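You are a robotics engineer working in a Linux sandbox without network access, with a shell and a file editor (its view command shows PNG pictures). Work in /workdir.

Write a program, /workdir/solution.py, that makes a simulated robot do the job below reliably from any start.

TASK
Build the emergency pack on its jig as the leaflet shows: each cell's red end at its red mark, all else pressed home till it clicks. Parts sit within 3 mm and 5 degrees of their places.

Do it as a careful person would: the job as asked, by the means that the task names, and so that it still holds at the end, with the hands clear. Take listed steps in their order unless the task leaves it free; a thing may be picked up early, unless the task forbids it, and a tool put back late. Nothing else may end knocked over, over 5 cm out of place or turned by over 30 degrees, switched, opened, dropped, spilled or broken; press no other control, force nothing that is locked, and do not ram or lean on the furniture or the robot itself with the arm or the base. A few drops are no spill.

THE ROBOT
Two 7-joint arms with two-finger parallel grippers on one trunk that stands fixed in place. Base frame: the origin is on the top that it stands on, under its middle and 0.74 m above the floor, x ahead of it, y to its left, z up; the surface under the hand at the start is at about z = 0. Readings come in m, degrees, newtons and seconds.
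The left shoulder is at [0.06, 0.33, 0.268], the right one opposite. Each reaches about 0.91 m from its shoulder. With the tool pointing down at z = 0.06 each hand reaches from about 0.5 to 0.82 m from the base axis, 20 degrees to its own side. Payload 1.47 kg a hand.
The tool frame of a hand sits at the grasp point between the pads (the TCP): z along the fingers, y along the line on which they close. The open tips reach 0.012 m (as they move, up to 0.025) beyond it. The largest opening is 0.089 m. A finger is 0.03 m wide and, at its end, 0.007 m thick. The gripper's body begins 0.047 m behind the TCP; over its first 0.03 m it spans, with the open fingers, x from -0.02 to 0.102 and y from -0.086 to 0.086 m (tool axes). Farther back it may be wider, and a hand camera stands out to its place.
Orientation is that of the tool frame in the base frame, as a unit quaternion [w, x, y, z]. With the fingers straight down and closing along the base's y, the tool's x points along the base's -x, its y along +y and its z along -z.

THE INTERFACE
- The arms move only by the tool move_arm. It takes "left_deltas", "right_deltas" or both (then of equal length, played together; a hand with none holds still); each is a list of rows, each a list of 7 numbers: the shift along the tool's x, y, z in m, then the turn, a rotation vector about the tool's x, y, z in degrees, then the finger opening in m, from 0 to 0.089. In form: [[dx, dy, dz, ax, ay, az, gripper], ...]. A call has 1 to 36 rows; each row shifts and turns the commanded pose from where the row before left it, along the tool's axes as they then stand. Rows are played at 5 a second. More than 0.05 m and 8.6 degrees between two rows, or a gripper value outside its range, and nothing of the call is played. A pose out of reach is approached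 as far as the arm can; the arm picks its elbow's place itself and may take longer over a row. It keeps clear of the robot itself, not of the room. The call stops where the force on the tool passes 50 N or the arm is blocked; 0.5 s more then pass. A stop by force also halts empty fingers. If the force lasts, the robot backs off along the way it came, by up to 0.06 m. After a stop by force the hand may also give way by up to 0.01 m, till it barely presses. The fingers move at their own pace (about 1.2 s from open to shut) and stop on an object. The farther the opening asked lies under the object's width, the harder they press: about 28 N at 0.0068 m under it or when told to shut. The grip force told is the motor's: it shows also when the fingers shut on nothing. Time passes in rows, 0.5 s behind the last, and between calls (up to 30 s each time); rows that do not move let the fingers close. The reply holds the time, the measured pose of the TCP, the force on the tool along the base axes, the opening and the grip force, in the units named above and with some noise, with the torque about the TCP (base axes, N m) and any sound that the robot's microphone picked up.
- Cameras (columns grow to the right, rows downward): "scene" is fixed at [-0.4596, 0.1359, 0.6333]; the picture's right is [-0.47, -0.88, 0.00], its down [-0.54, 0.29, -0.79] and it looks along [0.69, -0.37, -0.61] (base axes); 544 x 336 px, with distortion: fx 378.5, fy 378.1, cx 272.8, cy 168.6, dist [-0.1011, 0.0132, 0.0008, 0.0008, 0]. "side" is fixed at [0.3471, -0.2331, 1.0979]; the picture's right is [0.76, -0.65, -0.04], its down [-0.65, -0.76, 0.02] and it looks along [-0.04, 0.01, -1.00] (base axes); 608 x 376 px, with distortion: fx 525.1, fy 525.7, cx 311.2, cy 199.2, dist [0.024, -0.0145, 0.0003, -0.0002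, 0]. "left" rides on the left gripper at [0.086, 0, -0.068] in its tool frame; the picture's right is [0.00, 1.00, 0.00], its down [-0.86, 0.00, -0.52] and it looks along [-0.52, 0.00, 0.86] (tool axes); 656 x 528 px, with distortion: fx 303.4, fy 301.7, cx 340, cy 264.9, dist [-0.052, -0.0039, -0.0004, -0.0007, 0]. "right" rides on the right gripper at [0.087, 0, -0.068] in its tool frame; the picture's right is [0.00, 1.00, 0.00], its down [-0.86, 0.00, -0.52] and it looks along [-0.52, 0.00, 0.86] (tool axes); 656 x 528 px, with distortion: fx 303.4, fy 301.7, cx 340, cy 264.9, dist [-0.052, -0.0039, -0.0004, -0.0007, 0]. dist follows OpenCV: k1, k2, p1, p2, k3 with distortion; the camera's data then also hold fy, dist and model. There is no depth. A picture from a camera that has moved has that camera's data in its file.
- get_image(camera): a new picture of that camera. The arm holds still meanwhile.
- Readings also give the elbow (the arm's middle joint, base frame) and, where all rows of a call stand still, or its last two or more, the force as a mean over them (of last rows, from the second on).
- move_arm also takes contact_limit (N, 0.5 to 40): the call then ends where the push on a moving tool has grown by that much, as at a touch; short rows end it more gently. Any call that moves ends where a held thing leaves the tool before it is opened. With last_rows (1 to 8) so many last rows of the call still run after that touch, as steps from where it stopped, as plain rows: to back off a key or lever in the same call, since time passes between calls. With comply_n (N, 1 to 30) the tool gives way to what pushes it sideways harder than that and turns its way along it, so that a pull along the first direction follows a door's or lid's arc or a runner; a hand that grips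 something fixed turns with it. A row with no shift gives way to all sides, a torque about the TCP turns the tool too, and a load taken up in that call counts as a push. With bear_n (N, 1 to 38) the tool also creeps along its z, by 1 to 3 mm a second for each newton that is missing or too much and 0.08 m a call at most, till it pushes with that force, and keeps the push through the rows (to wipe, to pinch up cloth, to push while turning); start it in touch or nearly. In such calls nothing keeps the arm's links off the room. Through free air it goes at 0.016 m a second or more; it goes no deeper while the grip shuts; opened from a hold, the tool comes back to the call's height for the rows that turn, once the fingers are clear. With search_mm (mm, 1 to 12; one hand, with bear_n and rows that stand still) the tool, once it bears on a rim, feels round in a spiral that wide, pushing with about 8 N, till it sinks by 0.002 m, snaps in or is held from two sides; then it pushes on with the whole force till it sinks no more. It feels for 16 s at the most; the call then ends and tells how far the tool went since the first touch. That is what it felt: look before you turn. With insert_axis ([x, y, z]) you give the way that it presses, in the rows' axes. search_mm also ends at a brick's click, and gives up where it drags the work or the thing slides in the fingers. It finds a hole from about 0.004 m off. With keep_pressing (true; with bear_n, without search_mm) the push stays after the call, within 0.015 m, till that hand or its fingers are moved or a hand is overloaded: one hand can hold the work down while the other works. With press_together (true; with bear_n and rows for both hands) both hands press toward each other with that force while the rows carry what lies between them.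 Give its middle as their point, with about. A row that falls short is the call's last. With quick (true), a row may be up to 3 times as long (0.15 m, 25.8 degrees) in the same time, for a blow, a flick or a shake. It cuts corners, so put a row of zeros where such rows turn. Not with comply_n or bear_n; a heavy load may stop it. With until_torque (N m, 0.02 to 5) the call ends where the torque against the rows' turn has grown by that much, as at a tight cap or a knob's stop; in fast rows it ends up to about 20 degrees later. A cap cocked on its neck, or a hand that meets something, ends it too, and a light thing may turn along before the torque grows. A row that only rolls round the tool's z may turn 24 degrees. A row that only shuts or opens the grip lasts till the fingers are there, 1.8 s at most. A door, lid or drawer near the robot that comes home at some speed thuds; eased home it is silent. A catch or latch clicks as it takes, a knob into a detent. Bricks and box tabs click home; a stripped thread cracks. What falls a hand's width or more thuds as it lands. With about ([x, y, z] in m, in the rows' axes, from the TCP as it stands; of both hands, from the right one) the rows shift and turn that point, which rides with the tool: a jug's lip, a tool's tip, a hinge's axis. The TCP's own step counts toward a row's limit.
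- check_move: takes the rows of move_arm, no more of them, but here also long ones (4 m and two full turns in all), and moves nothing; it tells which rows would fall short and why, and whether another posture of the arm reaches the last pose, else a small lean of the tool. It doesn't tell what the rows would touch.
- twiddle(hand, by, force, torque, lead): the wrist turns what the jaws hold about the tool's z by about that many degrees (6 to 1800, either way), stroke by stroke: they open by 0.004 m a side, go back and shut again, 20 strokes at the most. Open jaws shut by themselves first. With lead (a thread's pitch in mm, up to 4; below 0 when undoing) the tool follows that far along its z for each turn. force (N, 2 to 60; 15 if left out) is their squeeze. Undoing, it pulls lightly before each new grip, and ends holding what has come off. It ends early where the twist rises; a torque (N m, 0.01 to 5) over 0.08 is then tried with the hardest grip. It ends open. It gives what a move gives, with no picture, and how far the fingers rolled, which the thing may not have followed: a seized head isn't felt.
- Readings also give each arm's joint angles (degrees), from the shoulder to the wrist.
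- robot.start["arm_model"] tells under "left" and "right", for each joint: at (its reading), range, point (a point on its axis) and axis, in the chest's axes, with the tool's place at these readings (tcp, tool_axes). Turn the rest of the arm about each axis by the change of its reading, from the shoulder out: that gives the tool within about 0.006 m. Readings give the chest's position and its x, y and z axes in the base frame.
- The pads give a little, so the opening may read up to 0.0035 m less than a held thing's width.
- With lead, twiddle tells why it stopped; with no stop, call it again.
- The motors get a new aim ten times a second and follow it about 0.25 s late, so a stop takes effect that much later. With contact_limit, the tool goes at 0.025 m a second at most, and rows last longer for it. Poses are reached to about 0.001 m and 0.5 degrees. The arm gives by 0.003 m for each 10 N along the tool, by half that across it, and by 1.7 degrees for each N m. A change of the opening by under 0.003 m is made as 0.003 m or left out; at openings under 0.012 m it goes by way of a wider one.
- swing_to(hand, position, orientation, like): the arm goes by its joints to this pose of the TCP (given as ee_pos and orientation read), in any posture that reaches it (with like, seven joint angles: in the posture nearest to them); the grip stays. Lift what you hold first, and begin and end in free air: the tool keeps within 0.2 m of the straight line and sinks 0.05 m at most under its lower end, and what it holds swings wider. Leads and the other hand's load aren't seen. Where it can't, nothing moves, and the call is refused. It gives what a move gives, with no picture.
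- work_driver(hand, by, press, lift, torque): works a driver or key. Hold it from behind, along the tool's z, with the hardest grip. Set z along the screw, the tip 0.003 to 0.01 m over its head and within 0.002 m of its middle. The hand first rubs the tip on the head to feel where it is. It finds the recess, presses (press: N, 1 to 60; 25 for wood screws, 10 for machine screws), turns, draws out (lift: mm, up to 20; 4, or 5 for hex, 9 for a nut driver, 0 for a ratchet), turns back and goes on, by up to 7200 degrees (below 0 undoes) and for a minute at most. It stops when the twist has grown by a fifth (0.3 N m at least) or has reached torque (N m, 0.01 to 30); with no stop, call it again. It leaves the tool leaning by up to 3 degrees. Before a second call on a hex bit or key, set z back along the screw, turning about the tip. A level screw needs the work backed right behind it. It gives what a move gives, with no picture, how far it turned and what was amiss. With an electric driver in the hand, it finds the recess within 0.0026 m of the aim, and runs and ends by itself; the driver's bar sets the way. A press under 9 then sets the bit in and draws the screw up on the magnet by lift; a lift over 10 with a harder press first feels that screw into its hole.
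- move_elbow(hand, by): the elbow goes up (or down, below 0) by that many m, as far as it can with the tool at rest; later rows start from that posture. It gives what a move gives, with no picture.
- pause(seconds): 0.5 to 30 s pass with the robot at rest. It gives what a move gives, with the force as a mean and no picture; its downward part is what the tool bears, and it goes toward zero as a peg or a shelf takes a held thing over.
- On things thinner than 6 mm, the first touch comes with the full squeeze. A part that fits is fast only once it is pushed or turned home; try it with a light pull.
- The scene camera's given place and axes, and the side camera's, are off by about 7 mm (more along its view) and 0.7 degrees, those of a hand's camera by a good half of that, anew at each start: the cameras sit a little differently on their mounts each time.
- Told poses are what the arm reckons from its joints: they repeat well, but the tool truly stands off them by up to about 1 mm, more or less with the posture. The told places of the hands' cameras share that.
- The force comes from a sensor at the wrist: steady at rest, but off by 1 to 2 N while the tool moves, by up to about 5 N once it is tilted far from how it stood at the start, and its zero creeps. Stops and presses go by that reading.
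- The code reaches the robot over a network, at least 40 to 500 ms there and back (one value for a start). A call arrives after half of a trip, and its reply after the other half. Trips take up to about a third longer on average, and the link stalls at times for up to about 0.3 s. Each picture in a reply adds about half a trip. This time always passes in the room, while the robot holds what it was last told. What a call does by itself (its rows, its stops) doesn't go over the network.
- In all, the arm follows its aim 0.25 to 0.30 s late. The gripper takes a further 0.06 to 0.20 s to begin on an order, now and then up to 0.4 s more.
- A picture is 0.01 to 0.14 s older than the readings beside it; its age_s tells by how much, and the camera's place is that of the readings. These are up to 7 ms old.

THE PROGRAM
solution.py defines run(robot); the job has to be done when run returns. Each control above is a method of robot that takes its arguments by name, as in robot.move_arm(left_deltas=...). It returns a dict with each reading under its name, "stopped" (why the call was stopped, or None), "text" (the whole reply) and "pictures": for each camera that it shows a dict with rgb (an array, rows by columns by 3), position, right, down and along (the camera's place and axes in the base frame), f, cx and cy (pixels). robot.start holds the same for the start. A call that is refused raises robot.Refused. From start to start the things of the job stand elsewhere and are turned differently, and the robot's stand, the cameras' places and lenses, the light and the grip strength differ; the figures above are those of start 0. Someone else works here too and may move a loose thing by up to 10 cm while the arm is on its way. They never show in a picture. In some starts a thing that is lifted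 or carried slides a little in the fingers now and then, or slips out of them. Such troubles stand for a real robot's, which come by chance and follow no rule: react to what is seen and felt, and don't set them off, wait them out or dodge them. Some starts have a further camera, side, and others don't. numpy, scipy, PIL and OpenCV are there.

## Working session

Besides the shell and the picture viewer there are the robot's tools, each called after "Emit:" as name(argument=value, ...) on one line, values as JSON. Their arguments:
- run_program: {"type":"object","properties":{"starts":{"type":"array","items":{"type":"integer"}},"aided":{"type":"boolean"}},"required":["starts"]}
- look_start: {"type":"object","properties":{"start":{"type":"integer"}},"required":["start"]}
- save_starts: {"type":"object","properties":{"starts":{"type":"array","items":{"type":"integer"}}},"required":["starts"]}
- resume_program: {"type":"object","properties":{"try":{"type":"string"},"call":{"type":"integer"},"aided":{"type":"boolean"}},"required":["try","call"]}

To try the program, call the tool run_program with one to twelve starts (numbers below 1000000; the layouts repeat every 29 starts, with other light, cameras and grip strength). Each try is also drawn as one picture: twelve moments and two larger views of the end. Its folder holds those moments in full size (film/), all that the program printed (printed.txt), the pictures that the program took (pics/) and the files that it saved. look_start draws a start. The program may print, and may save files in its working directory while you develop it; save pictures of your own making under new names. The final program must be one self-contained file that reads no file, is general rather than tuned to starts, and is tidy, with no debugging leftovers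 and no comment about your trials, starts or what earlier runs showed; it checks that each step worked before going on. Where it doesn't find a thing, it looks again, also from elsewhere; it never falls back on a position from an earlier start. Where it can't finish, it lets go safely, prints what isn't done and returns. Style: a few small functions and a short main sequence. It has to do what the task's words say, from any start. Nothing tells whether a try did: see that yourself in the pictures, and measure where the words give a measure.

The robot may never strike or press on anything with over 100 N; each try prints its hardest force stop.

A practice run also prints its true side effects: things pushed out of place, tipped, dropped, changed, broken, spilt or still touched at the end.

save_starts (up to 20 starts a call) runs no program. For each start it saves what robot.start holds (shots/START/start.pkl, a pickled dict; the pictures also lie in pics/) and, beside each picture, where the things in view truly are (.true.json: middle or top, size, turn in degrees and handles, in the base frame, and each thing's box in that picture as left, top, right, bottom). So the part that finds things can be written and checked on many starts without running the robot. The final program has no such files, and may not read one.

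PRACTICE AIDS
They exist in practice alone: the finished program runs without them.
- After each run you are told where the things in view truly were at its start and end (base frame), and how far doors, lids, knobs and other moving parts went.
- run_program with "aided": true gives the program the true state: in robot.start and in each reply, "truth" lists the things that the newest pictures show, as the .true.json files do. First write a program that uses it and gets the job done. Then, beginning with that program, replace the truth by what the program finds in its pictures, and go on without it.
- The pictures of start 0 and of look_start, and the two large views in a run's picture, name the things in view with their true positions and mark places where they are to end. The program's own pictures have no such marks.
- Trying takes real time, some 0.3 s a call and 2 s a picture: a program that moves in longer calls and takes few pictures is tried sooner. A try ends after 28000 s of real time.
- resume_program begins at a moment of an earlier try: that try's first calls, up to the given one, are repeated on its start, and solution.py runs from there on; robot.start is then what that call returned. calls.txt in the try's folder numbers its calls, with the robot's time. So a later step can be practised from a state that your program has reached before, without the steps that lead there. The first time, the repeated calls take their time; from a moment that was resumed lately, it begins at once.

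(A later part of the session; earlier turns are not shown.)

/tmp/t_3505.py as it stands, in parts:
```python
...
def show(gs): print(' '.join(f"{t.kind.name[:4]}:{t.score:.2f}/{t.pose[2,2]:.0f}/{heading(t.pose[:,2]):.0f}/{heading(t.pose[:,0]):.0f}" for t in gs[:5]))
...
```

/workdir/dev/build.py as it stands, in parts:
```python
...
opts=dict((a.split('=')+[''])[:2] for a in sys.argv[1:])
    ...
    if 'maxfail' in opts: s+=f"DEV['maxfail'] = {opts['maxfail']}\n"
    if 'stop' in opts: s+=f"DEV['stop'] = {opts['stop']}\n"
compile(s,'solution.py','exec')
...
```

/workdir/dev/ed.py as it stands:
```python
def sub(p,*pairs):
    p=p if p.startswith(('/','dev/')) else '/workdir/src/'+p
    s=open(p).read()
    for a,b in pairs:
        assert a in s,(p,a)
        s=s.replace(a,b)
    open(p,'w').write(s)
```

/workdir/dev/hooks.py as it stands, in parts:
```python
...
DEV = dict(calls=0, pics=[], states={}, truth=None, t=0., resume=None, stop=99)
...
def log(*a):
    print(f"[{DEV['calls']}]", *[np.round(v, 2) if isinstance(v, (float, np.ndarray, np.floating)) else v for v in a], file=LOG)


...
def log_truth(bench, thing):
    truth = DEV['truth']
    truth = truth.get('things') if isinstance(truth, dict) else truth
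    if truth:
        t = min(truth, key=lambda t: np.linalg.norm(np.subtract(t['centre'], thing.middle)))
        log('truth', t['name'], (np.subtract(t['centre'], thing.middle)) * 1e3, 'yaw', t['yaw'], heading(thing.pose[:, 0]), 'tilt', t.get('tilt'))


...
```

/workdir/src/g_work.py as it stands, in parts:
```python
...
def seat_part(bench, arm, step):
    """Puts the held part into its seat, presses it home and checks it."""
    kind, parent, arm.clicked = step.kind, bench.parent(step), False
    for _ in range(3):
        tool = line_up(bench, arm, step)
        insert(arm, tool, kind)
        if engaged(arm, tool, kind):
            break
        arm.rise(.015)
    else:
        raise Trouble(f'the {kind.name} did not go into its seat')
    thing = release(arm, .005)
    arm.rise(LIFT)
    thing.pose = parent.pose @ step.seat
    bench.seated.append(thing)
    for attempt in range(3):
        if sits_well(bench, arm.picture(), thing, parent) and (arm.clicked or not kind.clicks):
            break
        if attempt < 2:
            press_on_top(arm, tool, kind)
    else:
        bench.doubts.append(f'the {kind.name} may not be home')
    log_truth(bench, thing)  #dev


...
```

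```bash
cd /workdir; df -h . | tail -1; cat >> dev/hooks.py <<'E'


_sits_well = sits_well


def sits_well(bench, picture, thing, parent):
    ok = _sits_well(bench, picture, thing, parent)
    log_truth(bench, thing)
    if thing.kind.name in DEV.get('top', []):
        DEV['top'].remove(thing.kind.name)
        return False
    return ok
E
./r <<'E'
from ed import sub
sub('g_work.py',("may not be home')\n    log_truth(bench, thing)  #dev\n","may not be home')\n"))
sub('dev/build.py',("    if 'stop' in opts","    if 'top' in opts: s+=f\"DEV['top'] = {opts['top'].split(',')}\\n\"\n    if 'stop' in opts"))
E
python3 dev/build.py maxfail=10 "top=green terminal,cord grip,lid,lens,cell"
```

```text
/dev/vda        252G  1.8G   80G   3% /
1871 lines
```

Emit:
run_program(starts=[0,12,14,9,2,6], aided=true)

```text
start 0: the program ran to its end; ended at 1220 s after 753 calls; force stops 0; side effects: none; picture: runs/024_start0/film.png
truly, at the start (base frame, m): white pack case middle [0.169, -0.284, 0.008], turned -46.0 degrees; charger board middle [0.075, 0.118, 0.01], turned 161.0 degrees; yellow cell middle [0.409, -0.403, 0.015], turned -41.0 degrees; yellow cell middle [0.446, -0.435, 0.015], turned -41.0 degrees; yellow cell middle [0.482, -0.466, 0.015], turned -41.0 degrees; blue relay middle [0.221, -0.012, 0.009], turned 63.0 degrees; red fuse middle [0.251, -0.249, 0.006], turned 12.0 degrees; orange mains terminal middle [0.376, -0.135, 0.007], turned -110.0 degrees; green lamp terminal middle [0.1, -0.075, 0.007], turned 166.0 degrees; cord grip middle [0.225, 0.069, 0.006], turned -20.0 degrees; cord grip middle [0.152, -0.149, 0.006], turned -43.0 degrees; long pack lid middle [0.392, -0.512, 0.015], turned -51.0 degrees; grey terminal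 cover middle [0.6, -0.438, 0.015], turned 86.0 degrees; red test button middle [0.554, -0.366, 0.007], turned -3.0 degrees; green charge lens middle [0.623, -0.261, 0.007], turned -151.0 degrees; emergency pack leaflet middle [0.495, 0.058, 0.133], turned -44.0 degrees
truly, at the end (base frame, m): white pack case middle [0.322, -0.183, 0.018], turned -41.0 degrees; charger board middle [0.29, -0.155, 0.026], turned -41.0 degrees; yellow cell middle [0.347, -0.205, 0.025], turned -41.0 degrees; yellow cell middle [0.373, -0.227, 0.025], turned 139.0 degrees; yellow cell middle [0.399, -0.249, 0.026], turned -40.0 degrees; blue relay middle [0.293, -0.144, 0.027], turned -42.0 degrees; red fuse middle [0.278, -0.162, 0.026], turned -41.0 degrees; orange mains terminal middle [0.265, -0.12, 0.026], turned 139.0 degrees; green lamp terminal middle [0.251, -0.137, 0.026], turned -41.0 degrees; cord grip middle [0.245, -0.101, 0.023], turned -41.0 degrees; cord grip middle [0.23, -0.119, 0.023], turned -41.0 degrees; long pack lid middle [0.346, -0.204, 0.029], turned -41.0 degrees; grey terminal cover middle [0.248, -0.119, 0.029], turned -41.0 degrees; red test button middle [0.293, -0.158, 0.047], turned 44.0 degrees; green charge lens middle [0.319, -0.181, 0.047], turned -145.0 degrees; emergency pack leaflet middle [0.495, 0.058, 0.133], turned -44.0 degrees
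The pack is built.
calls 751 t 1220.2 cpu 55

start 12: the program ran to its end; ended at 2704 s after 1250 calls; force stops 0; side effects: none; picture: runs/024_start12/film.png
truly, at the start (base frame, m): white pack case middle [0.172, 0.138, 0.008], turned -89.0 degrees; charger board middle [0.312, 0.401, 0.01], turned 151.0 degrees; yellow cell middle [0.161, -0.081, 0.015], turned -92.0 degrees; yellow cell middle [0.159, -0.129, 0.015], turned -92.0 degrees; yellow cell middle [0.158, -0.177, 0.015], turned -92.0 degrees; blue relay middle [0.389, 0.121, 0.009], turned -130.0 degrees; red fuse middle [0.379, 0.21, 0.006], turned -94.0 degrees; orange mains terminal middle [0.137, 0.375, 0.007], turned 36.0 degrees; green lamp terminal middle [0.179, 0.532, 0.007], turned 20.0 degrees; cord grip middle [0.206, 0.351, 0.006], turned 111.0 degrees; cord grip middle [0.051, 0.059, 0.006], turned 32.0 degrees; long pack lid middle [0.483, -0.125, 0.015], turned -133.0 degrees; grey terminal cover middle [0.0, -0.173, 0.015], turned 100.0 degrees; red test button middle [0.352, -0.032, 0.007], turned -148.0 degrees; green charge lens middle [0.007, 0.104, 0.007], turned 77.0 degrees; emergency pack leaflet middle [0.548, 0.233, 0.133], turned -90.0 degrees
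truly, at the end (base frame, m): white pack case middle [0.276, 0.127, 0.018], turned -92.0 degrees; charger board middle [0.278, 0.169, 0.026], turned -92.0 degrees; yellow cell middle [0.161, -0.081, 0.015], turned -92.0 degrees; yellow cell middle [0.159, -0.129, 0.015], turned -92.0 degrees; yellow cell middle [0.158, -0.177, 0.015], turned -92.0 degrees; blue relay middle [0.288, 0.174, 0.027], turned -92.0 degrees; red fuse middle [0.265, 0.175, 0.026], turned -92.0 degrees; orange mains terminal middle [0.137, 0.375, 0.007], turned 36.0 degrees; green lamp terminal middle [0.268, 0.211, 0.026], turned -92.0 degrees; cord grip middle [0.206, 0.351, 0.006], turned 111.0 degrees; cord grip middle [0.051, 0.059, 0.006], turned 32.0 degrees; long pack lid middle [0.483, -0.125, 0.015], turned -133.0 degrees; grey terminal cover middle [0.0, -0.173, 0.015], turned 100.0 degrees; red test button middle [0.352, -0.032, 0.007], turned -148.0 degrees; green charge lens middle [0.007, 0.104, 0.007], turned 77.0 degrees; emergency pack leaflet middle [0.548, 0.233, 0.133], turned -90.0 degrees
Trying again: no orange terminal was found.
Trying again: no orange terminal was found.
Trying again: no orange terminal was found.
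Trying again: no orange terminal was found.
Trying again: no orange terminal was found.
Trying again: no orange terminal was found.
Trying again: the left arm was refused: it found no way there; nothing moved.
Trying again: no orange terminal was found.
Trying again: the left arm was refused: it found no way there; nothing moved.
Trying again: the left arm was refused: it found no way there; nothing moved.
calls 1234 t 2704.0 cpu 611

start 14: the program ran to its end; ended at 1450 s after 784 calls; force stops 0; side effects: none; picture: runs/024_start14/film.png
truly, at the start (base frame, m): white pack case middle [0.196, 0.217, 0.008], turned 73.0 degrees; charger board middle [0.373, 0.47, 0.01], turned -169.0 degrees; yellow cell middle [0.258, -0.069, 0.015], turned -89.0 degrees; yellow cell middle [0.259, -0.117, 0.015], turned -89.0 degrees; yellow cell middle [0.26, -0.165, 0.015], turned -89.0 degrees; blue relay middle [0.164, 0.496, 0.009], turned -38.0 degrees; red fuse middle [0.29, 0.42, 0.006], turned 76.0 degrees; orange mains terminal middle [0.242, 0.449, 0.007], turned -68.0 degrees; green lamp terminal middle [0.41, 0.337, 0.007], turned -3.0 degrees; cord grip middle [0.335, 0.389, 0.006], turned -147.0 degrees; cord grip middle [0.089, 0.419, 0.006], turned -1.0 degrees; long pack lid middle [0.452, -0.221, 0.015], turned -63.0 degrees; grey terminal cover middle [0.323, -0.237, 0.015], turned -82.0 degrees; red test button middle [0.488, -0.028, 0.007], turned -151.0 degrees; green charge lens middle [0.362, -0.048, 0.007], turned -27.0 degrees; emergency pack leaflet middle [0.606, 0.231, 0.133], turned -82.0 degrees
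truly, at the end (base frame, m): white pack case middle [0.362, 0.144, 0.018], turned -89.0 degrees; charger board middle [0.361, 0.186, 0.026], turned -89.0 degrees; yellow cell middle [0.363, 0.11, 0.025], turned -89.0 degrees; yellow cell middle [0.364, 0.076, 0.025], turned 91.0 degrees; yellow cell middle [0.364, 0.042, 0.025], turned -89.0 degrees; blue relay middle [0.372, 0.191, 0.027], turned -89.0 degrees; red fuse middle [0.348, 0.19, 0.026], turned -89.0 degrees; orange mains terminal middle [0.371, 0.228, 0.026], turned -88.0 degrees; green lamp terminal middle [0.349, 0.227, 0.026], turned -88.0 degrees; cord grip middle [0.348, 0.254, 0.023], turned 91.0 degrees; cord grip middle [0.371, 0.255, 0.023], turned 92.0 degrees; long pack lid middle [0.363, 0.112, 0.029], turned -89.0 degrees; grey terminal cover middle [0.36, 0.242, 0.029], turned -88.0 degrees; red test button middle [0.361, 0.182, 0.047], turned -92.0 degrees; green charge lens middle [0.362, 0.147, 0.047], turned 22.0 degrees
Trying again: the fingers did not close on the case.
Trying again: the fingers did not close on the case.
Trying again: the fingers did not close on the case.
Trying again: the fingers did not close on the case.
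Trying again: the fingers did not close on the case.
Trying again: the cord grip is no longer where it was seen.
Trying again: the cover is no longer where it was seen.
The pack is built.
calls 783 t 1450.2 cpu 86

start 9: the program ran to its end; ended at 1173 s after 723 calls; force stops 1, the hardest at 59 N; side effects: none; picture: runs/024_start9/film.png
truly, at the start (base frame, m): white pack case middle [0.487, -0.102, 0.008], turned -5.0 degrees; charger board middle [0.101, 0.139, 0.01], turned 147.0 degrees; yellow cell middle [0.675, -0.114, 0.015], turned -4.0 degrees; yellow cell middle [0.723, -0.117, 0.015], turned -4.0 degrees; yellow cell middle [0.771, -0.12, 0.015], turned -4.0 degrees; blue relay middle [0.297, 0.118, 0.009], turned 79.0 degrees; red fuse middle [0.312, -0.195, 0.006], turned -52.0 degrees; orange mains terminal middle [0.213, -0.092, 0.007], turned 121.0 degrees; green lamp terminal middle [0.189, -0.046, 0.007], turned 99.0 degrees; cord grip middle [0.269, -0.124, 0.006], turned -162.0 degrees; cord grip middle [0.257, -0.052, 0.006], turned 15.0 degrees; long pack lid middle [0.774, 0.128, 0.015], turned 77.0 degrees; grey terminal cover middle [0.859, -0.191, 0.015], turned -32.0 degrees; red test button middle [0.595, -0.239, 0.007], turned 19.0 degrees; green charge lens middle [0.617, 0.1, 0.007], turned 83.0 degrees; emergency pack leaflet middle [0.47, 0.311, 0.133], turned -10.0 degrees
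truly, at the end (base frame, m): white pack case middle [0.472, 0.01, 0.018], turned -4.0 degrees; charger board middle [0.43, 0.013, 0.026], turned -4.0 degrees; yellow cell middle [0.574, 0.004, 0.025], turned -5.0 degrees; yellow cell middle [0.539, 0.004, 0.026], turned 176.0 degrees; yellow cell middle [0.507, 0.009, 0.025], turned -4.0 degrees; blue relay middle [0.426, 0.024, 0.027], turned 175.0 degrees; red fuse middle [0.424, 0.001, 0.026], turned -4.0 degrees; orange mains terminal middle [0.389, 0.028, 0.026], turned 176.0 degrees; green lamp terminal middle [0.387, 0.005, 0.026], turned -4.0 degrees; cord grip middle [0.361, 0.006, 0.023], turned -4.0 degrees; cord grip middle [0.362, 0.03, 0.023], turned 176.0 degrees; long pack lid middle [0.504, 0.008, 0.029], turned -4.0 degrees; grey terminal cover middle [0.375, 0.017, 0.029], turned -3.0 degrees; red test button middle [0.434, 0.013, 0.047], turned -148.0 degrees; green charge lens middle [0.469, 0.01, 0.047], turned 176.0 degrees
Trying again: the board slipped out of the fingers.
Trying again: the cell did not go into its seat.
Trying again: the button slipped out of the fingers.
The pack is built.
calls 720 t 1173.3 cpu 71

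start 2: the program ran to its end; ended at 1969 s after 1132 calls; force stops 0; side effects: none; picture: runs/024_start2/film.png
truly, at the start (base frame, m): white pack case middle [0.234, -0.048, 0.008], turned -89.0 degrees; charger board middle [0.361, 0.196, 0.01], turned -106.0 degrees; yellow cell middle [0.239, -0.258, 0.015], turned -89.0 degrees; yellow cell middle [0.241, -0.306, 0.015], turned -89.0 degrees; yellow cell middle [0.242, -0.354, 0.015], turned -89.0 degrees; blue relay middle [0.439, 0.244, 0.009], turned 23.0 degrees; red fuse middle [0.082, 0.047, 0.006], turned 1.0 degrees; orange mains terminal middle [0.143, -0.023, 0.007], turned -54.0 degrees; green lamp terminal middle [0.058, 0.144, 0.007], turned -58.0 degrees; cord grip middle [0.434, 0.067, 0.006], turned -2.0 degrees; cord grip middle [0.157, 0.307, 0.006], turned 159.0 degrees; long pack lid middle [0.323, -0.491, 0.015], turned 92.0 degrees; grey terminal cover middle [0.106, -0.123, 0.015], turned -73.0 degrees; red test button middle [0.44, -0.119, 0.007], turned 37.0 degrees; green charge lens middle [0.322, -0.368, 0.007], turned 48.0 degrees; emergency pack leaflet middle [0.638, -0.048, 0.133], turned -90.0 degrees
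truly, at the end (base frame, m): white pack case middle [0.344, -0.045, 0.018], turned -89.0 degrees; charger board middle [0.361, 0.196, 0.01], turned -106.0 degrees; yellow cell middle [0.239, -0.258, 0.015], turned -89.0 degrees; yellow cell middle [0.241, -0.306, 0.015], turned -89.0 degrees; yellow cell middle [0.242, -0.354, 0.015], turned -89.0 degrees; blue relay middle [0.439, 0.244, 0.009], turned 23.0 degrees; red fuse middle [0.082, 0.047, 0.006], turned 1.0 degrees; orange mains terminal middle [0.143, -0.023, 0.007], turned -54.0 degrees; green lamp terminal middle [0.058, 0.144, 0.007], turned -58.0 degrees; cord grip middle [0.434, 0.067, 0.006], turned -2.0 degrees; cord grip middle [0.157, 0.307, 0.006], turned 159.0 degrees; long pack lid middle [0.323, -0.491, 0.015], turned 92.0 degrees; grey terminal cover middle [0.106, -0.123, 0.015], turned -73.0 degrees; red test button middle [0.44, -0.119, 0.007], turned 37.0 degrees; green charge lens middle [0.322, -0.368, 0.007], turned 48.0 degrees
Trying again: the case is no longer where it was seen.
Trying again: the case slipped out of the fingers.
Trying again: the case slipped out of the fingers.
Trying again: no case was found.
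Trying again: no case was found.
Trying again: no case was found.
Trying again: no case was found.
Trying again: no case was found.
Trying again: no case was found.
Trying again: no case was found.
calls 1132 t 1968.6 cpu 176

start 6: the program ran to its end; ended at 1564 s after 818 calls; force stops 1, the hardest at 50 N; side effects: none; picture: runs/024_start6/film.png
truly, at the start (base frame, m): white pack case middle [0.091, 0.163, 0.008], turned -179.0 degrees; charger board middle [0.391, 0.428, 0.01], turned 109.0 degrees; yellow cell middle [0.239, -0.167, 0.015], turned -87.0 degrees; yellow cell middle [0.242, -0.215, 0.015], turned -87.0 degrees; yellow cell middle [0.245, -0.263, 0.015], turned -87.0 degrees; blue relay middle [0.139, 0.429, 0.009], turned -168.0 degrees; red fuse middle [0.424, 0.135, 0.006], turned -21.0 degrees; orange mains terminal middle [0.274, 0.248, 0.007], turned -63.0 degrees; cord grip middle [0.408, 0.258, 0.006], turned -126.0 degrees; cord grip middle [0.401, 0.304, 0.006], turned 105.0 degrees; long pack lid middle [0.37, -0.253, 0.015], turned -105.0 degrees; grey terminal cover middle [0.498, -0.271, 0.015], turned 132.0 degrees; red test button middle [0.169, -0.089, 0.007], turned -118.0 degrees; green charge lens middle [0.441, -0.099, 0.007], turned -82.0 degrees; emergency pack leaflet middle [0.611, 0.071, 0.133], turned -98.0 degrees
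truly, at the end (base frame, m): white pack case middle [0.336, 0.049, 0.018], turned -87.0 degrees; charger board middle [0.333, 0.09, 0.026], turned -87.0 degrees; yellow cell middle [0.341, -0.02, 0.025], turned 93.0 degrees; yellow cell middle [0.343, -0.053, 0.026], turned -87.0 degrees; yellow cell middle [0.339, 0.015, 0.026], turned -87.0 degrees; blue relay middle [0.344, 0.096, 0.027], turned 93.0 degrees; red fuse middle [0.32, 0.094, 0.026], turned -87.0 degrees; orange mains terminal middle [0.342, 0.133, 0.026], turned -87.0 degrees; cord grip middle [0.342, 0.16, 0.023], turned 93.0 degrees; cord grip middle [0.318, 0.159, 0.023], turned 93.0 degrees; long pack lid middle [0.338, 0.017, 0.029], turned -87.0 degrees; grey terminal cover middle [0.331, 0.146, 0.029], turned -86.0 degrees; red test button middle [0.334, 0.087, 0.047], turned 55.0 degrees; green charge lens middle [0.336, 0.051, 0.048], turned -161.0 degrees
Trying again: the fuse slipped out of the fingers.
Trying again: the relay is no longer where it was seen.
Trying again: the cell slipped out of the fingers.
Trying again: the cell slipped out of the fingers.
The pack is built.
calls 815 t 1564.0 cpu 104
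```

```bash
cd /workdir; cat > dev/show.sh <<'E'
#!/bin/bash
# show.sh RUN FROM TO [all]
if [ -n "$4" ]; then F='^$'; else F='^\[[0-9]*\]     [lr] '; fi
grep -av "$F" /workdir/runs/$1/log.txt | awk -F'[][]' -v a=$2 -v b=$3 '$2>=a && $2<=b' | cut -c1-${W:-200}
E
chmod +x dev/show.sh; grep -a "FAILURE\|SWING" runs/024*/log.txt | cut -c1-150 | sed 's/runs.024_//; s/.log.txt//'; W=260 dev/show.sh 024_start2 40 125 all
```

```text
start0:[501] SWING left [-24.5   -0.21  24.44   0.15   0.71  -0.01  -0.48] None
start12:[122] SWING left [ 20.7    0.13 -20.71   0.     0.98   0.21  -0.49] None
start12:[367] FAILURE 1 no orange terminal was found
start12:[442] SWING left [-29.11  -0.22  29.37   0.39  -0.36  -0.31   0.48] None
start12:[470] FAILURE 2 no orange terminal was found
start12:[574] FAILURE 3 no orange terminal was found
start12:[576] SWING right [-22.04  -0.15  21.83   0.03   0.83   0.11  -0.67] None
start12:[697] FAILURE 4 no orange terminal was found
start12:[823] FAILURE 5 no orange terminal was found
start12:[937] FAILURE 6 no orange terminal was found
start12:[994] FAILURE 7 the left arm was refused: it found no way there; nothing moved
start12:[1108] FAILURE 8 no orange terminal was found
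start12:[1163] FAILURE 9 the left arm was refused: it found no way there; nothing moved
start12:[1205] SWING left [-31.62  -0.28  31.43   0.23   0.16  -0.2   -0.1 ] None
start12:[1234] FAILURE 10 the left arm was refused: it found no way there; nothing moved
start14:[64] FAILURE 1 the fingers did not close on the case
start14:[75] FAILURE 2 the fingers did not close on the case
start14:[87] FAILURE 3 the fingers did not close on the case
start14:[100] FAILURE 4 the fingers did not close on the case
start14:[111] FAILURE 5 the fingers did not close on the case
start14:[419] FAILURE 6 the cord grip is no longer where it was seen
start14:[700] FAILURE 7 the cover is no longer where it was seen
start2:[71] FAILURE 1 the case is no longer where it was seen
start2:[84] FAILURE 2 the case slipped out of the fingers
start2:[100] FAILURE 3 the case slipped out of the fingers
start2:[213] SWING right [ 21.85   0.09 -21.73  -0.13   0.61   0.1   -0.41] None
start2:[252] FAILURE 4 no case was found
start2:[408] FAILURE 5 no case was found
start2:[542] FAILURE 6 no case was found
start2:[689] FAILURE 7 no case was found
start2:[830] FAILURE 8 no case was found
start2:[973] FAILURE 9 no case was found
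start2:[1096] SWING left [-25.33  -0.25  25.13   0.02   0.74   0.49  -0.58] None
start2:[1132] FAILURE 10 no case was found
start6:[37] SWING left [-21.52   0.18  21.58  -0.21  -0.57   0.21   0.41] None
start6:[127] SWING left [22.08  5.   -7.    2.6  -6.1  -7.1   1.  ] stopped (left hand): the held thing left the tool; the commanded 
start6:[127] FAILURE 1 the fuse slipped out of the fingers
start6:[294] FAILURE 2 the relay is no longer where it was seen
start6:[618] SWING left [ 0.15  4.84 -0.2   2.18 -0.38 -7.11  0.16] stopped (left hand): the held thing left the tool; the commanded 
start6:[618] FAILURE 3 the cell slipped out of the fingers
start6:[630] SWING left [-0.75  6.54  1.27  1.41  2.22 -7.72 -2.39] stopped (left hand): the held thing left the tool; the commanded 
start6:[630] FAILURE 4 the cell slipped out of the fingers
start9:[60] SWING left [ -6.5   0.    3.6 -10.6   1.1 -14.8   1.7] stopped (left hand): the force on the tool passed its limit at 59 
start9:[97] SWING right [ 19.02  -7.72   2.2    0.79  -0.87   6.99 117.22] stopped (right hand): the held thing left the tool; the co
start9:[97] FAILURE 1 the board slipped out of the fingers
start9:[493] FAILURE 2 the cell did not go into its seat
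start9:[692] FAILURE 3 the button slipped out of the fingers
[43] things cell(243,-351,0.86) lid(323,-492,0.68)
[47] things 
[52] things cove(106,-123,0.91) cord(198,-442,0.52)
[55] things 
[60] things gree(58,144,0.98)
[65] things 
[65] STATE 0 case t 105.9 cpu 12.53
[68] things case(235,-47,0.86)
[68] plan case seat right 0.0 at [234.5  -46.69   8.  ] pitch -0.0 
[69]     r 1 [0. 0. 0.]  z 123.3 e [-0.3 -0.1  0.4] F [0.  0.4 0.4] w 64.0 0.0 
[71] over case [2.06 0.67] 0.08 [0.25]
[71] FAILURE 1 the case is no longer where it was seen
[72]     r 3 [  0.    -0.   -36.97] {'contact_limit': 15} z 100.2 e [-0.3 -0.   0.2] F [ 0.  -0.1 -0.3] w 64.0 0.0 
[73]     r 1 [0. 0. 0.]  z 100.1 e [-0.3  0.1  0.3] F [ 0.3  0.  -0.3] w 88.8 0.0 
[75] things case(241,50,0.75) oran(144,-22,0.94) cord(138,-657,0.50)
[77] things case(241,49,0.78) cord(102,-646,0.53) cord(542,-643,0.51) cord(494,-641,0.51)
[77] plan case seat right 0.51 at [240.87  49.48   8.  ] pitch -0.0 
[78]     r 1 [0. 0. 0.]  z 123.7 e [-0.3 -0.3 -0. ] F [-0.4  0.9 -0.3] w 64.0 0.0 
[80] over case [2.22 0.01] 0.77 [0.59]
[81]     r 1 [ 2.18  0.43 12.  ]  z 51.5 e [-0.4  0.2 -0.1] F [ 0.  -0.2  0. ] w 64.0 0.1 
[81] truth white pack case [-0.26 -2.67  0.  ] yaw -89.0 -89.12 tilt 0
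[82]     r 7 [ 0.  0. 24.] {'contact_limit': 6} z 27.7 e [-0.2 -0.  -0.3] F [ 0.3  0.2 -0.1] w 64.0 0.0 
[83]     r 1 [0. 0. 0.]  z 27.9 e [-0.1 -0.  -0.5] F [-0.6 -0.4  2. ] w 52.4 26.7 
[84]     r 3 [ -0.  -0. -36.]  z 63.7 e [ 0.2  0.1 -0.3] F [0.2 1.  0.2] w 24.0 1.5 stopped in row 3 (right hand): the held thing left the tool; the commanded pose is now the measured one
[84] FAILURE 2 the case slipped out of the fingers
[85]     r 3 [ -0.    0.1 -36.3] {'contact_limit': 15} z 100.1 e [-0.4 -0.  -0.1] F [ 0.   0.1 -0.3] w 0.0 21.5 
[86]     r 1 [0. 0. 0.]  z 100.0 e [-0.5 -0.  -0. ] F [ 0.2  0.  -0.4] w 88.8 0.0 
[88] things case(242,50,0.85) boar(361,196,0.66) oran(142,-23,0.97)
[88] plan case seat right 0.52 at [241.83  50.43   8.  ] pitch -0.0 
[89]     r 1 [0. 0. 0.]  z 129.9 e [-0.6  0.5  0.2] F [ 0.6  0.3 -0.2] w 64.0 0.0 
[91] over case [0.64 0.2 ] 0.89 [0.62]
[92]     r 1 [ 0.56  0.33 12.  ]  z 50.7 e [ 0.  -0.2  0.7] F [ 0.1 -0.1 -0.1] w 64.0 0.0 
[92] truth white pack case [-0.13 -0.99  0.  ] yaw -89.0 -88.96 tilt 0
[93]     r 7 [ 0. -0. 24.] {'contact_limit': 6} z 27.6 e [ 0.3  0.2 -0.2] F [-0.2  0.   0.3] w 64.0 0.0 
[94]     r 1 [0. 0. 0.]  z 27.5 e [ 0.2  0.1 -0.1] F [-0.3  0.   1.3] w 52.4 26.7 
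[95]     r 3 [ -0.   0. -36.]  z 64.1 e [ 0.   0.1 -0.7] F [ 0.5  0.1 -0.8] w 52.4 27.2 
[97] hold [-0.57  0.14  0.    0.    0.   -0.32] 0.68
[97] hold [-1.21 -0.03  2.39  0.02 -2.77 -0.81] 0.65
[97] parent [ 0.   -0.2  -0.75 -0.   -0.08 -0.06  0.    0.    0.    0.    0.    0.  ] 0.94
[98]     r 1 [ 0.62 -0.34  0.75]  z 58.4 e [ 0.1  0.6 -0. ] F [-0.1  0.1 -0.8] w 52.4 27.0 
[99]     r 3 [0.01 0.   9.  ] {'contact_limit': 5} z 49.3 e [0.1 0.2 0.1] F [ 0.4  0.4 -0.7] w 52.4 27.2 
[99] aim [  0.07   0.16 -12.55] [ 0.08  0.16 -0.07]
[100]     r 15 [ 0.02  0.   14.6 ] {'contact_limit': 3} z 47.3 e [ -0.2   1.1 -12.5] F [ 0.7 -0.6 -0.1] w 7.9 1.6 stopped in row 5 (right hand): the held thing left the tool; the commanded pose is now the measured one
[100] FAILURE 3 the case slipped out of the fingers
[101]     r 4 [  0.07   0.08 -52.7 ] {'contact_limit': 15} z 98.6 e [-0.4 -0.7  1.4] F [ 0.  -0.1 -0.6] w 0.0 20.7 
[102]     r 1 [0. 0. 0.]  z 98.8 e [-0.3 -0.5  1.2] F [ 0.2  0.1 -0.2] w 88.8 0.1 
[104] things 
[106] things 
[108] things cove(105,-124,0.96) butt(82,46,0.92)
[112] things 
[115] things 
[118] things 
[122] things lid(323,-491,0.79)
```

```bash
cd /workdir; W=250 dev/show.sh 024_start9 56 112 all | grep -av "hold\|parent"; echo; W=250 dev/show.sh 024_start9 680 723 all
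```

```text
[57] things 
[57] STATE 0 case t 108.4 cpu 40.31
[60] SWING left [ -6.5   0.    3.6 -10.6   1.1 -14.8   1.7] stopped (left hand): the force on the tool passed its limit at 59 N (the readings are from after the stop); the commanded pose is now the measured one
[62] things case(485,-102,0.78) butt(591,-236,0.93)
[62] plan case seat left 0.0 at [ 485.44 -101.63    8.  ] pitch -0.0 
[63]     l 1 [0. 0. 0.]  z 123.6 e [ 0.  -0.3 -0.1] F [-1.6  0.8  0.2] w 64.0 0.1 
[65] over case [0.83 0.09] 0.8 [0.76]
[66]     l 1 [ 0.77  0.31 12.  ]  z 51.8 e [-0.1  0.  -0.4] F [ 0.1 -0.3 -0.1] w 64.0 0.0 
[66] truth white pack case [0.82 0.01 0.  ] yaw -5.0 -5.31 tilt 0
[67]     l 6 [ 0.  0. 24.] {'contact_limit': 6} z 27.8 e [-0.4  0.1 -0.4] F [-0.2  0.2  0.4] w 64.0 0.0 
[68]     l 1 [0. 0. 0.]  z 27.9 e [-0.4 -0.  -0.5] F [-0.2  0.1  0.3] w 52.4 26.7 
[69]     l 3 [ -0.  -0. -36.]  z 63.0 e [-0.6 -0.3  0.4] F [-0.1  0.  -0.8] w 52.4 27.0 
[72]     l 1 [0.07 0.08 0.29]  z 59.2 e [ 0.6 -0.4  0. ] F [-0.3 -0.2 -0.6] w 52.4 27.0 
[73]     l 3 [-0.03  0.02  9.  ] {'contact_limit': 5} z 49.9 e [-0.1  0.1  0.3] F [ 0.  -0.2 -0.6] w 52.4 27.0 
[73] aim [ -0.06   0.08 -12.29] [ 0.12  0.11 -0.06]
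[74]     l 15 [-0.06  0.03 14.6 ] {'contact_limit': 3} z 37.9 e [-0.1 -0.4 -2.3] F [ 0.1 -0.5 -0.4] w 52.4 27.2 stopped in row 15 (left hand): touch
[74] touch [-0.14 -0.39 -0.29]
[75]     l 8 [-0.   0.   0.4] {'bear_n': 10} z 37.7 e [-0.4  0.3 -0.2] F [-2.7  3.4 11.5] w 52.4 27.3 
[75] press 10 [-0.52 -0.06 -0.09] [ 0.16  1.26 -0.4 ]
[76]     l 8 [-0.01  0.    0.4 ] {'bear_n': 18} z 37.4 e [-0.  -0.1 -0.1] F [-2.4  1.1 17.4] w 52.4 27.3 
[76] home [-0.53 -0.16  0.21] [-0.17  1.62 -0.29]
[77]     l 8 [-0.01 -0.    0.4 ] {'bear_n': 2} z 38.1 e [-1.3 -1.6 -1.1] F [0.  1.  2.5] w 52.4 26.4 
[78] engaged [-1.11  0.45  0.98]
[79]     l 1 [0. 0. 0.]  z 38.0 e [-0.1  0.2  0.1] F [-0.3 -0.3 -0.1] w 57.6 0.1 
[80]     l 3 [  1.41   1.39 -35.95]  z 72.9 e [-1.2  0.   1.2] F [-0.2 -0.2 -0.2] w 57.6 0.0 
[81] sits [-0.89  0.   -0.5   0.01 -0.02 -0.16] [-0.32  0.19 -1.77  0.97 -1.07  0.31] 0.79 [0.47]
[81] truth white pack case [-0.53  0.62 -0.  ] yaw -4.0 -4.02 tilt 0
[81] STATE 1 board t 169.7 cpu 42.26
[82]     l 2 [  1.06   1.04 -26.89] {'contact_limit': 15} z 99.7 e [-0.7 -0.3  1.3] F [-0.5  0.5 -0.5] w 57.6 0.1 
[86] things boar(101,138,0.64)
[86] plan board seat right 1.02 at [100.9  138.46   9.4 ] pitch -0.0 
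[87]     r 1 [0. 0. 0.]  z 75.9 e [ 0.1  0.2 -0.2] F [0.  1.2 0.9] w 32.0 0.1 
[90] over board [0.38 0.05] 0.83 [0.76]
[91]     r 1 [ 0.31 -0.2  12.  ]  z 56.9 e [ 0.8  0.3 -0.2] F [-0.2  0.3  0.7] w 32.0 0.0 
[91] truth charger board [-0.28  0.51  0.6 ] yaw 147.0 146.84 tilt 0
[92]     r 7 [ 0.  0. 24.] {'contact_limit': 6} z 33.4 e [ 1.  -0.1 -0.7] F [-0.3  0.2  0.3] w 32.0 0.0 
[93]     r 1 [0. 0. 0.]  z 33.4 e [ 1.   0.  -0.7] F [-0.1  0.1  0.4] w 20.0 27.6 
[94]     r 3 [ -0.  -0. -36.]  z 69.1 e [ 0.5 -0.1 -0.4] F [-0.2  0.2  0.2] w 20.0 28.4 
[97] SWING right [ 19.02  -7.72   2.2    0.79  -0.87   6.99 117.22] stopped (right hand): the held thing left the tool; the commanded pose is now the measured one
[97] FAILURE 1 the board slipped out of the fingers
[98]     r 1 [0. 0. 0.]  z 126.1 e [-0.5 -0.6  0.3] F [0.  0.5 0.6] w 88.4 0.0 
[100] things boar(298,114,0.74) rela(340,118,0.90)
[102] things boar(298,114,0.73) rela(340,117,0.94)
[102] plan board seat right 0.54 at [297.96 114.1    9.4 ] pitch -0.0 
[103]     r 1 [0. 0. 0.]  z 76.0 e [-0.   0.1 -0.2] F [0.  0.9 1.3] w 31.6 0.1 
[106] over board [0.74 0.08] 0.82 [0.74]
[107]     r 1 [ 0.73  0.08 12.  ]  z 56.5 e [-0.5  0.3  0.2] F [-0.3  0.3  0.4] w 31.6 0.0 
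[107] truth charger board [-0.31  0.26  0.6 ] yaw -110.0 -110.22 tilt 0
[108]     r 7 [ 0.  0. 24.] {'contact_limit': 6} z 33.2 e [ 0.   0.3 -0.5] F [-0.1  0.3  0.1] w 31.6 0.0 
[109]     r 1 [0. 0. 0.]  z 33.2 e [ 0.2  0.4 -0.5] F [-0.2  0.2  0.4] w 20.0 27.6 
[110]     r 3 [ -0.  -0. -36.]  z 69.3 e [-0.4  0.5 -0.6] F [0.1 0.5 0.1] w 20.0 28.2 

[680]     r 1 [0. 0. 0.]  z 102.9 e [-0.4  0.3  1.6] F [0.2 0.  0.4] w 28.0 0.0 
[681] sits [-0.65 -0.38 -0.53  0.15  0.05 -0.1 ] [ 0.01 -0.1  -0.33 -0.27 -0.09 -0.  ] 0.92 [0.09]
[681] truth green charge lens [-0.54 -0.59 -0.1 ] yaw 176.0 -4.02 tilt 0
[681] STATE 14 button t 1110.5 cpu 69.7
[682]     r 1 [0. 0. 0.]  z 102.8 e [-0.4  0.3  1.7] F [0.1 0.  0.4] w 88.8 0.1 
[684] things butt(596,-239,0.66)
[684] guess butt:1.52/1/0 butt:1.27/-1/66 butt:1.26/0/-25 butt:1.24/0/155
[684] plan button seat right 0.08 at [ 595.5  -239.75    6.9 ] pitch -0.0 
[685]     r 1 [0. 0. 0.]  z 48.3 e [ 0.5  0.  -0.1] F [0.2 1.1 0.7] w 28.0 0.0 
[688] over button [0.32 0.  ] 0.97 [0.95]
[689]     r 1 [ 0.28 -0.16 12.  ]  z 53.8 e [-0.1  0.3 -0.7] F [0.  0.5 0.7] w 28.0 0.0 
[689] truth red test button [-0.24  0.56  0.1 ] yaw 19.0 -64.51 tilt 0
[690]     r 7 [-0.  0. 24.] {'contact_limit': 6} z 29.4 e [-0.1  0.4 -0.3] F [-0.3  0.   0.5] w 28.0 0.1 
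[691]     r 1 [0. 0. 0.]  z 29.5 e [-0.1  0.4 -0.4] F [-0.2 -0.2  0.6] w 16.0 27.6 
[692]     r 3 [  0.  -0. -36.]  z 65.6 e [-0.  -0.1 -0.5] F [-0.2  0.1  0.5] w 0.0 18.9 stopped in row 3 (right hand): the held thing left the tool; the commanded pose is now the measured one
[692] FAILURE 3 the button slipped out of the fingers
[693]     r 3 [  0.15  -0.02 -34.4 ] {'contact_limit': 15} z 100.0 e [-0.   0.1 -0. ] F [-0.1 -0.1  0.2] w 0.0 22.8 
[694]     r 1 [0. 0. 0.]  z 99.7 e [0.1 0.  0.3] F [ 0.  -0.1  0.2] w 88.8 0.0 
[696] things butt(594,-240,0.65)
[696] guess butt:1.55/1/0 butt:1.24/0/-89 butt:1.22/-1/168 butt:1.21/0/91
[696] plan button seat right 0.35 at [ 594.95 -239.81    6.9 ] pitch -0.0 
[697]     r 1 [0. 0. 0.]  z 48.0 e [-0.2 -0.3  0.5] F [-0.2  0.1  1.3] w 28.0 0.0 
[700] over button [0.57 0.  ] 0.99 [0.93]
[701]     r 1 [ 0.35  0.45 12.  ]  z 53.4 e [-0.8  0.1 -0.3] F [0.4 0.1 0.6] w 28.0 0.1 
[701] truth red test button [-0.1   1.36  0.1 ] yaw 12.0 156.92 tilt 0
[702]     r 6 [ 0. -0. 24.] {'contact_limit': 6} z 28.8 e [ 0.2 -0.4  0.3] F [ 0.3 -0.1  0.6] w 28.0 0.1 
[703]     r 1 [0. 0. 0.]  z 29.0 e [ 0.3 -0.4  0.1] F [0.1 0.  0.5] w 16.0 28.3 
[704]     r 3 [ -0.   0. -36.]  z 65.0 e [0.  0.8 0.1] F [0.1 0.1 0.5] w 16.0 27.5 
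[707] hold [ 0.47  0.24  0.    0.    0.   -0.01] 0.83
[707] hold [-1.7  -0.05  2.05  0.    1.82 -0.  ] 0.97
[707] parent [ 0.15 -0.18 -0.41  0.   -0.11  0.02 -0.37 -0.23 -0.01  0.    0.    0.09] 0.91
[708]     r 1 [-0.11 -0.77  0.5 ]  z 95.2 e [-0.3  0.6 -0.7] F [-0.3  0.2  0.4] w 16.0 28.0 
[709]     r 5 [ 0.04 -0.   19.4 ] {'contact_limit': 5} z 75.1 e [ 0.1 -0.2 -0. ] F [ 0.1 -0.1  0.5] w 16.0 28.1 
[709] aim [ 0.06 -0.2  -6.4 ] [ 0.12  0.22 -0.14]
[710]     r 9 [ 0.02 -0.    8.4 ] {'contact_limit': 3} z 71.9 e [-0.   0.2 -5.2] F [0.  0.5 0.8] w 16.0 28.3 stopped in row 5 (right hand): touch
[710] touch [-0.01  0.21 -3.2 ]
[711]     r 8 [-0.   0.   0.4] {'bear_n': 10} z 69.9 e [-0.8  1.   1.6] F [-2.9 -1.4 11.2] w 16.0 28.1 
[711] press 10 [-0.84  1.16 -1.2 ] [-0.12  0.   -0.14]
[712]     r 8 [ 0.  -0.   0.4] {'bear_n': 17} z 69.8 e [ 0.2 -0.1 -0.3] F [-2.1 -1.3 16.7] w 16.0 28.0 
[712] press 17 [-0.65  1.05 -1.1 ] [-0.24 -0.34 -0.14]
[713]     r 8 [ 0.  -0.   0.4] {'bear_n': 24} z 68.9 e [ 0.5 -0.4  0.5] F [-1.8 -0.3 24.2] w 16.0 27.9 heard: snap
[713] press 24 [-0.18  0.62 -0.2 ] [-0.47 -0.33 -0.14]
[714]     r 8 [ 0.  -0.   0.4] {'bear_n': 18} z 68.9 e [-0.  -0.1 -0.4] F [ 0.5  1.5 18.2] w 16.0 28.1 
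[714] home [-0.18  0.52 -0.2 ] [-0.47 -0.33 -0.14]
[715]     r 8 [ 0.  -0.   0.4] {'bear_n': 2} z 68.8 e [ 0.8 -0.1 -0.3] F [2.  2.3 1.7] w 16.0 27.4 
[716]     r 1 [0. 0. 0.]  z 69.1 e [ 0.8 -0.7 -0.3] F [0.9 1.6 3.1] w 20.4 0.1 
[717]     r 3 [ -0.21   0.22 -36.  ]  z 105.3 e [ 1.2 -0.7 -0.5] F [0.1 0.3 0.1] w 20.4 0.2 
[718] sits [ 0.05 -0.46 -0.94  0.2  -0.14 -0.05] [-0.02 -0.1  -0.6   0.01  0.2   0.02] 0.93 [0.09]
[718] truth red test button [-0.62 -0.04 -0.1 ] yaw -148.0 -4.02 tilt 0
[720] END t 1173.3 cpu 71.27
```

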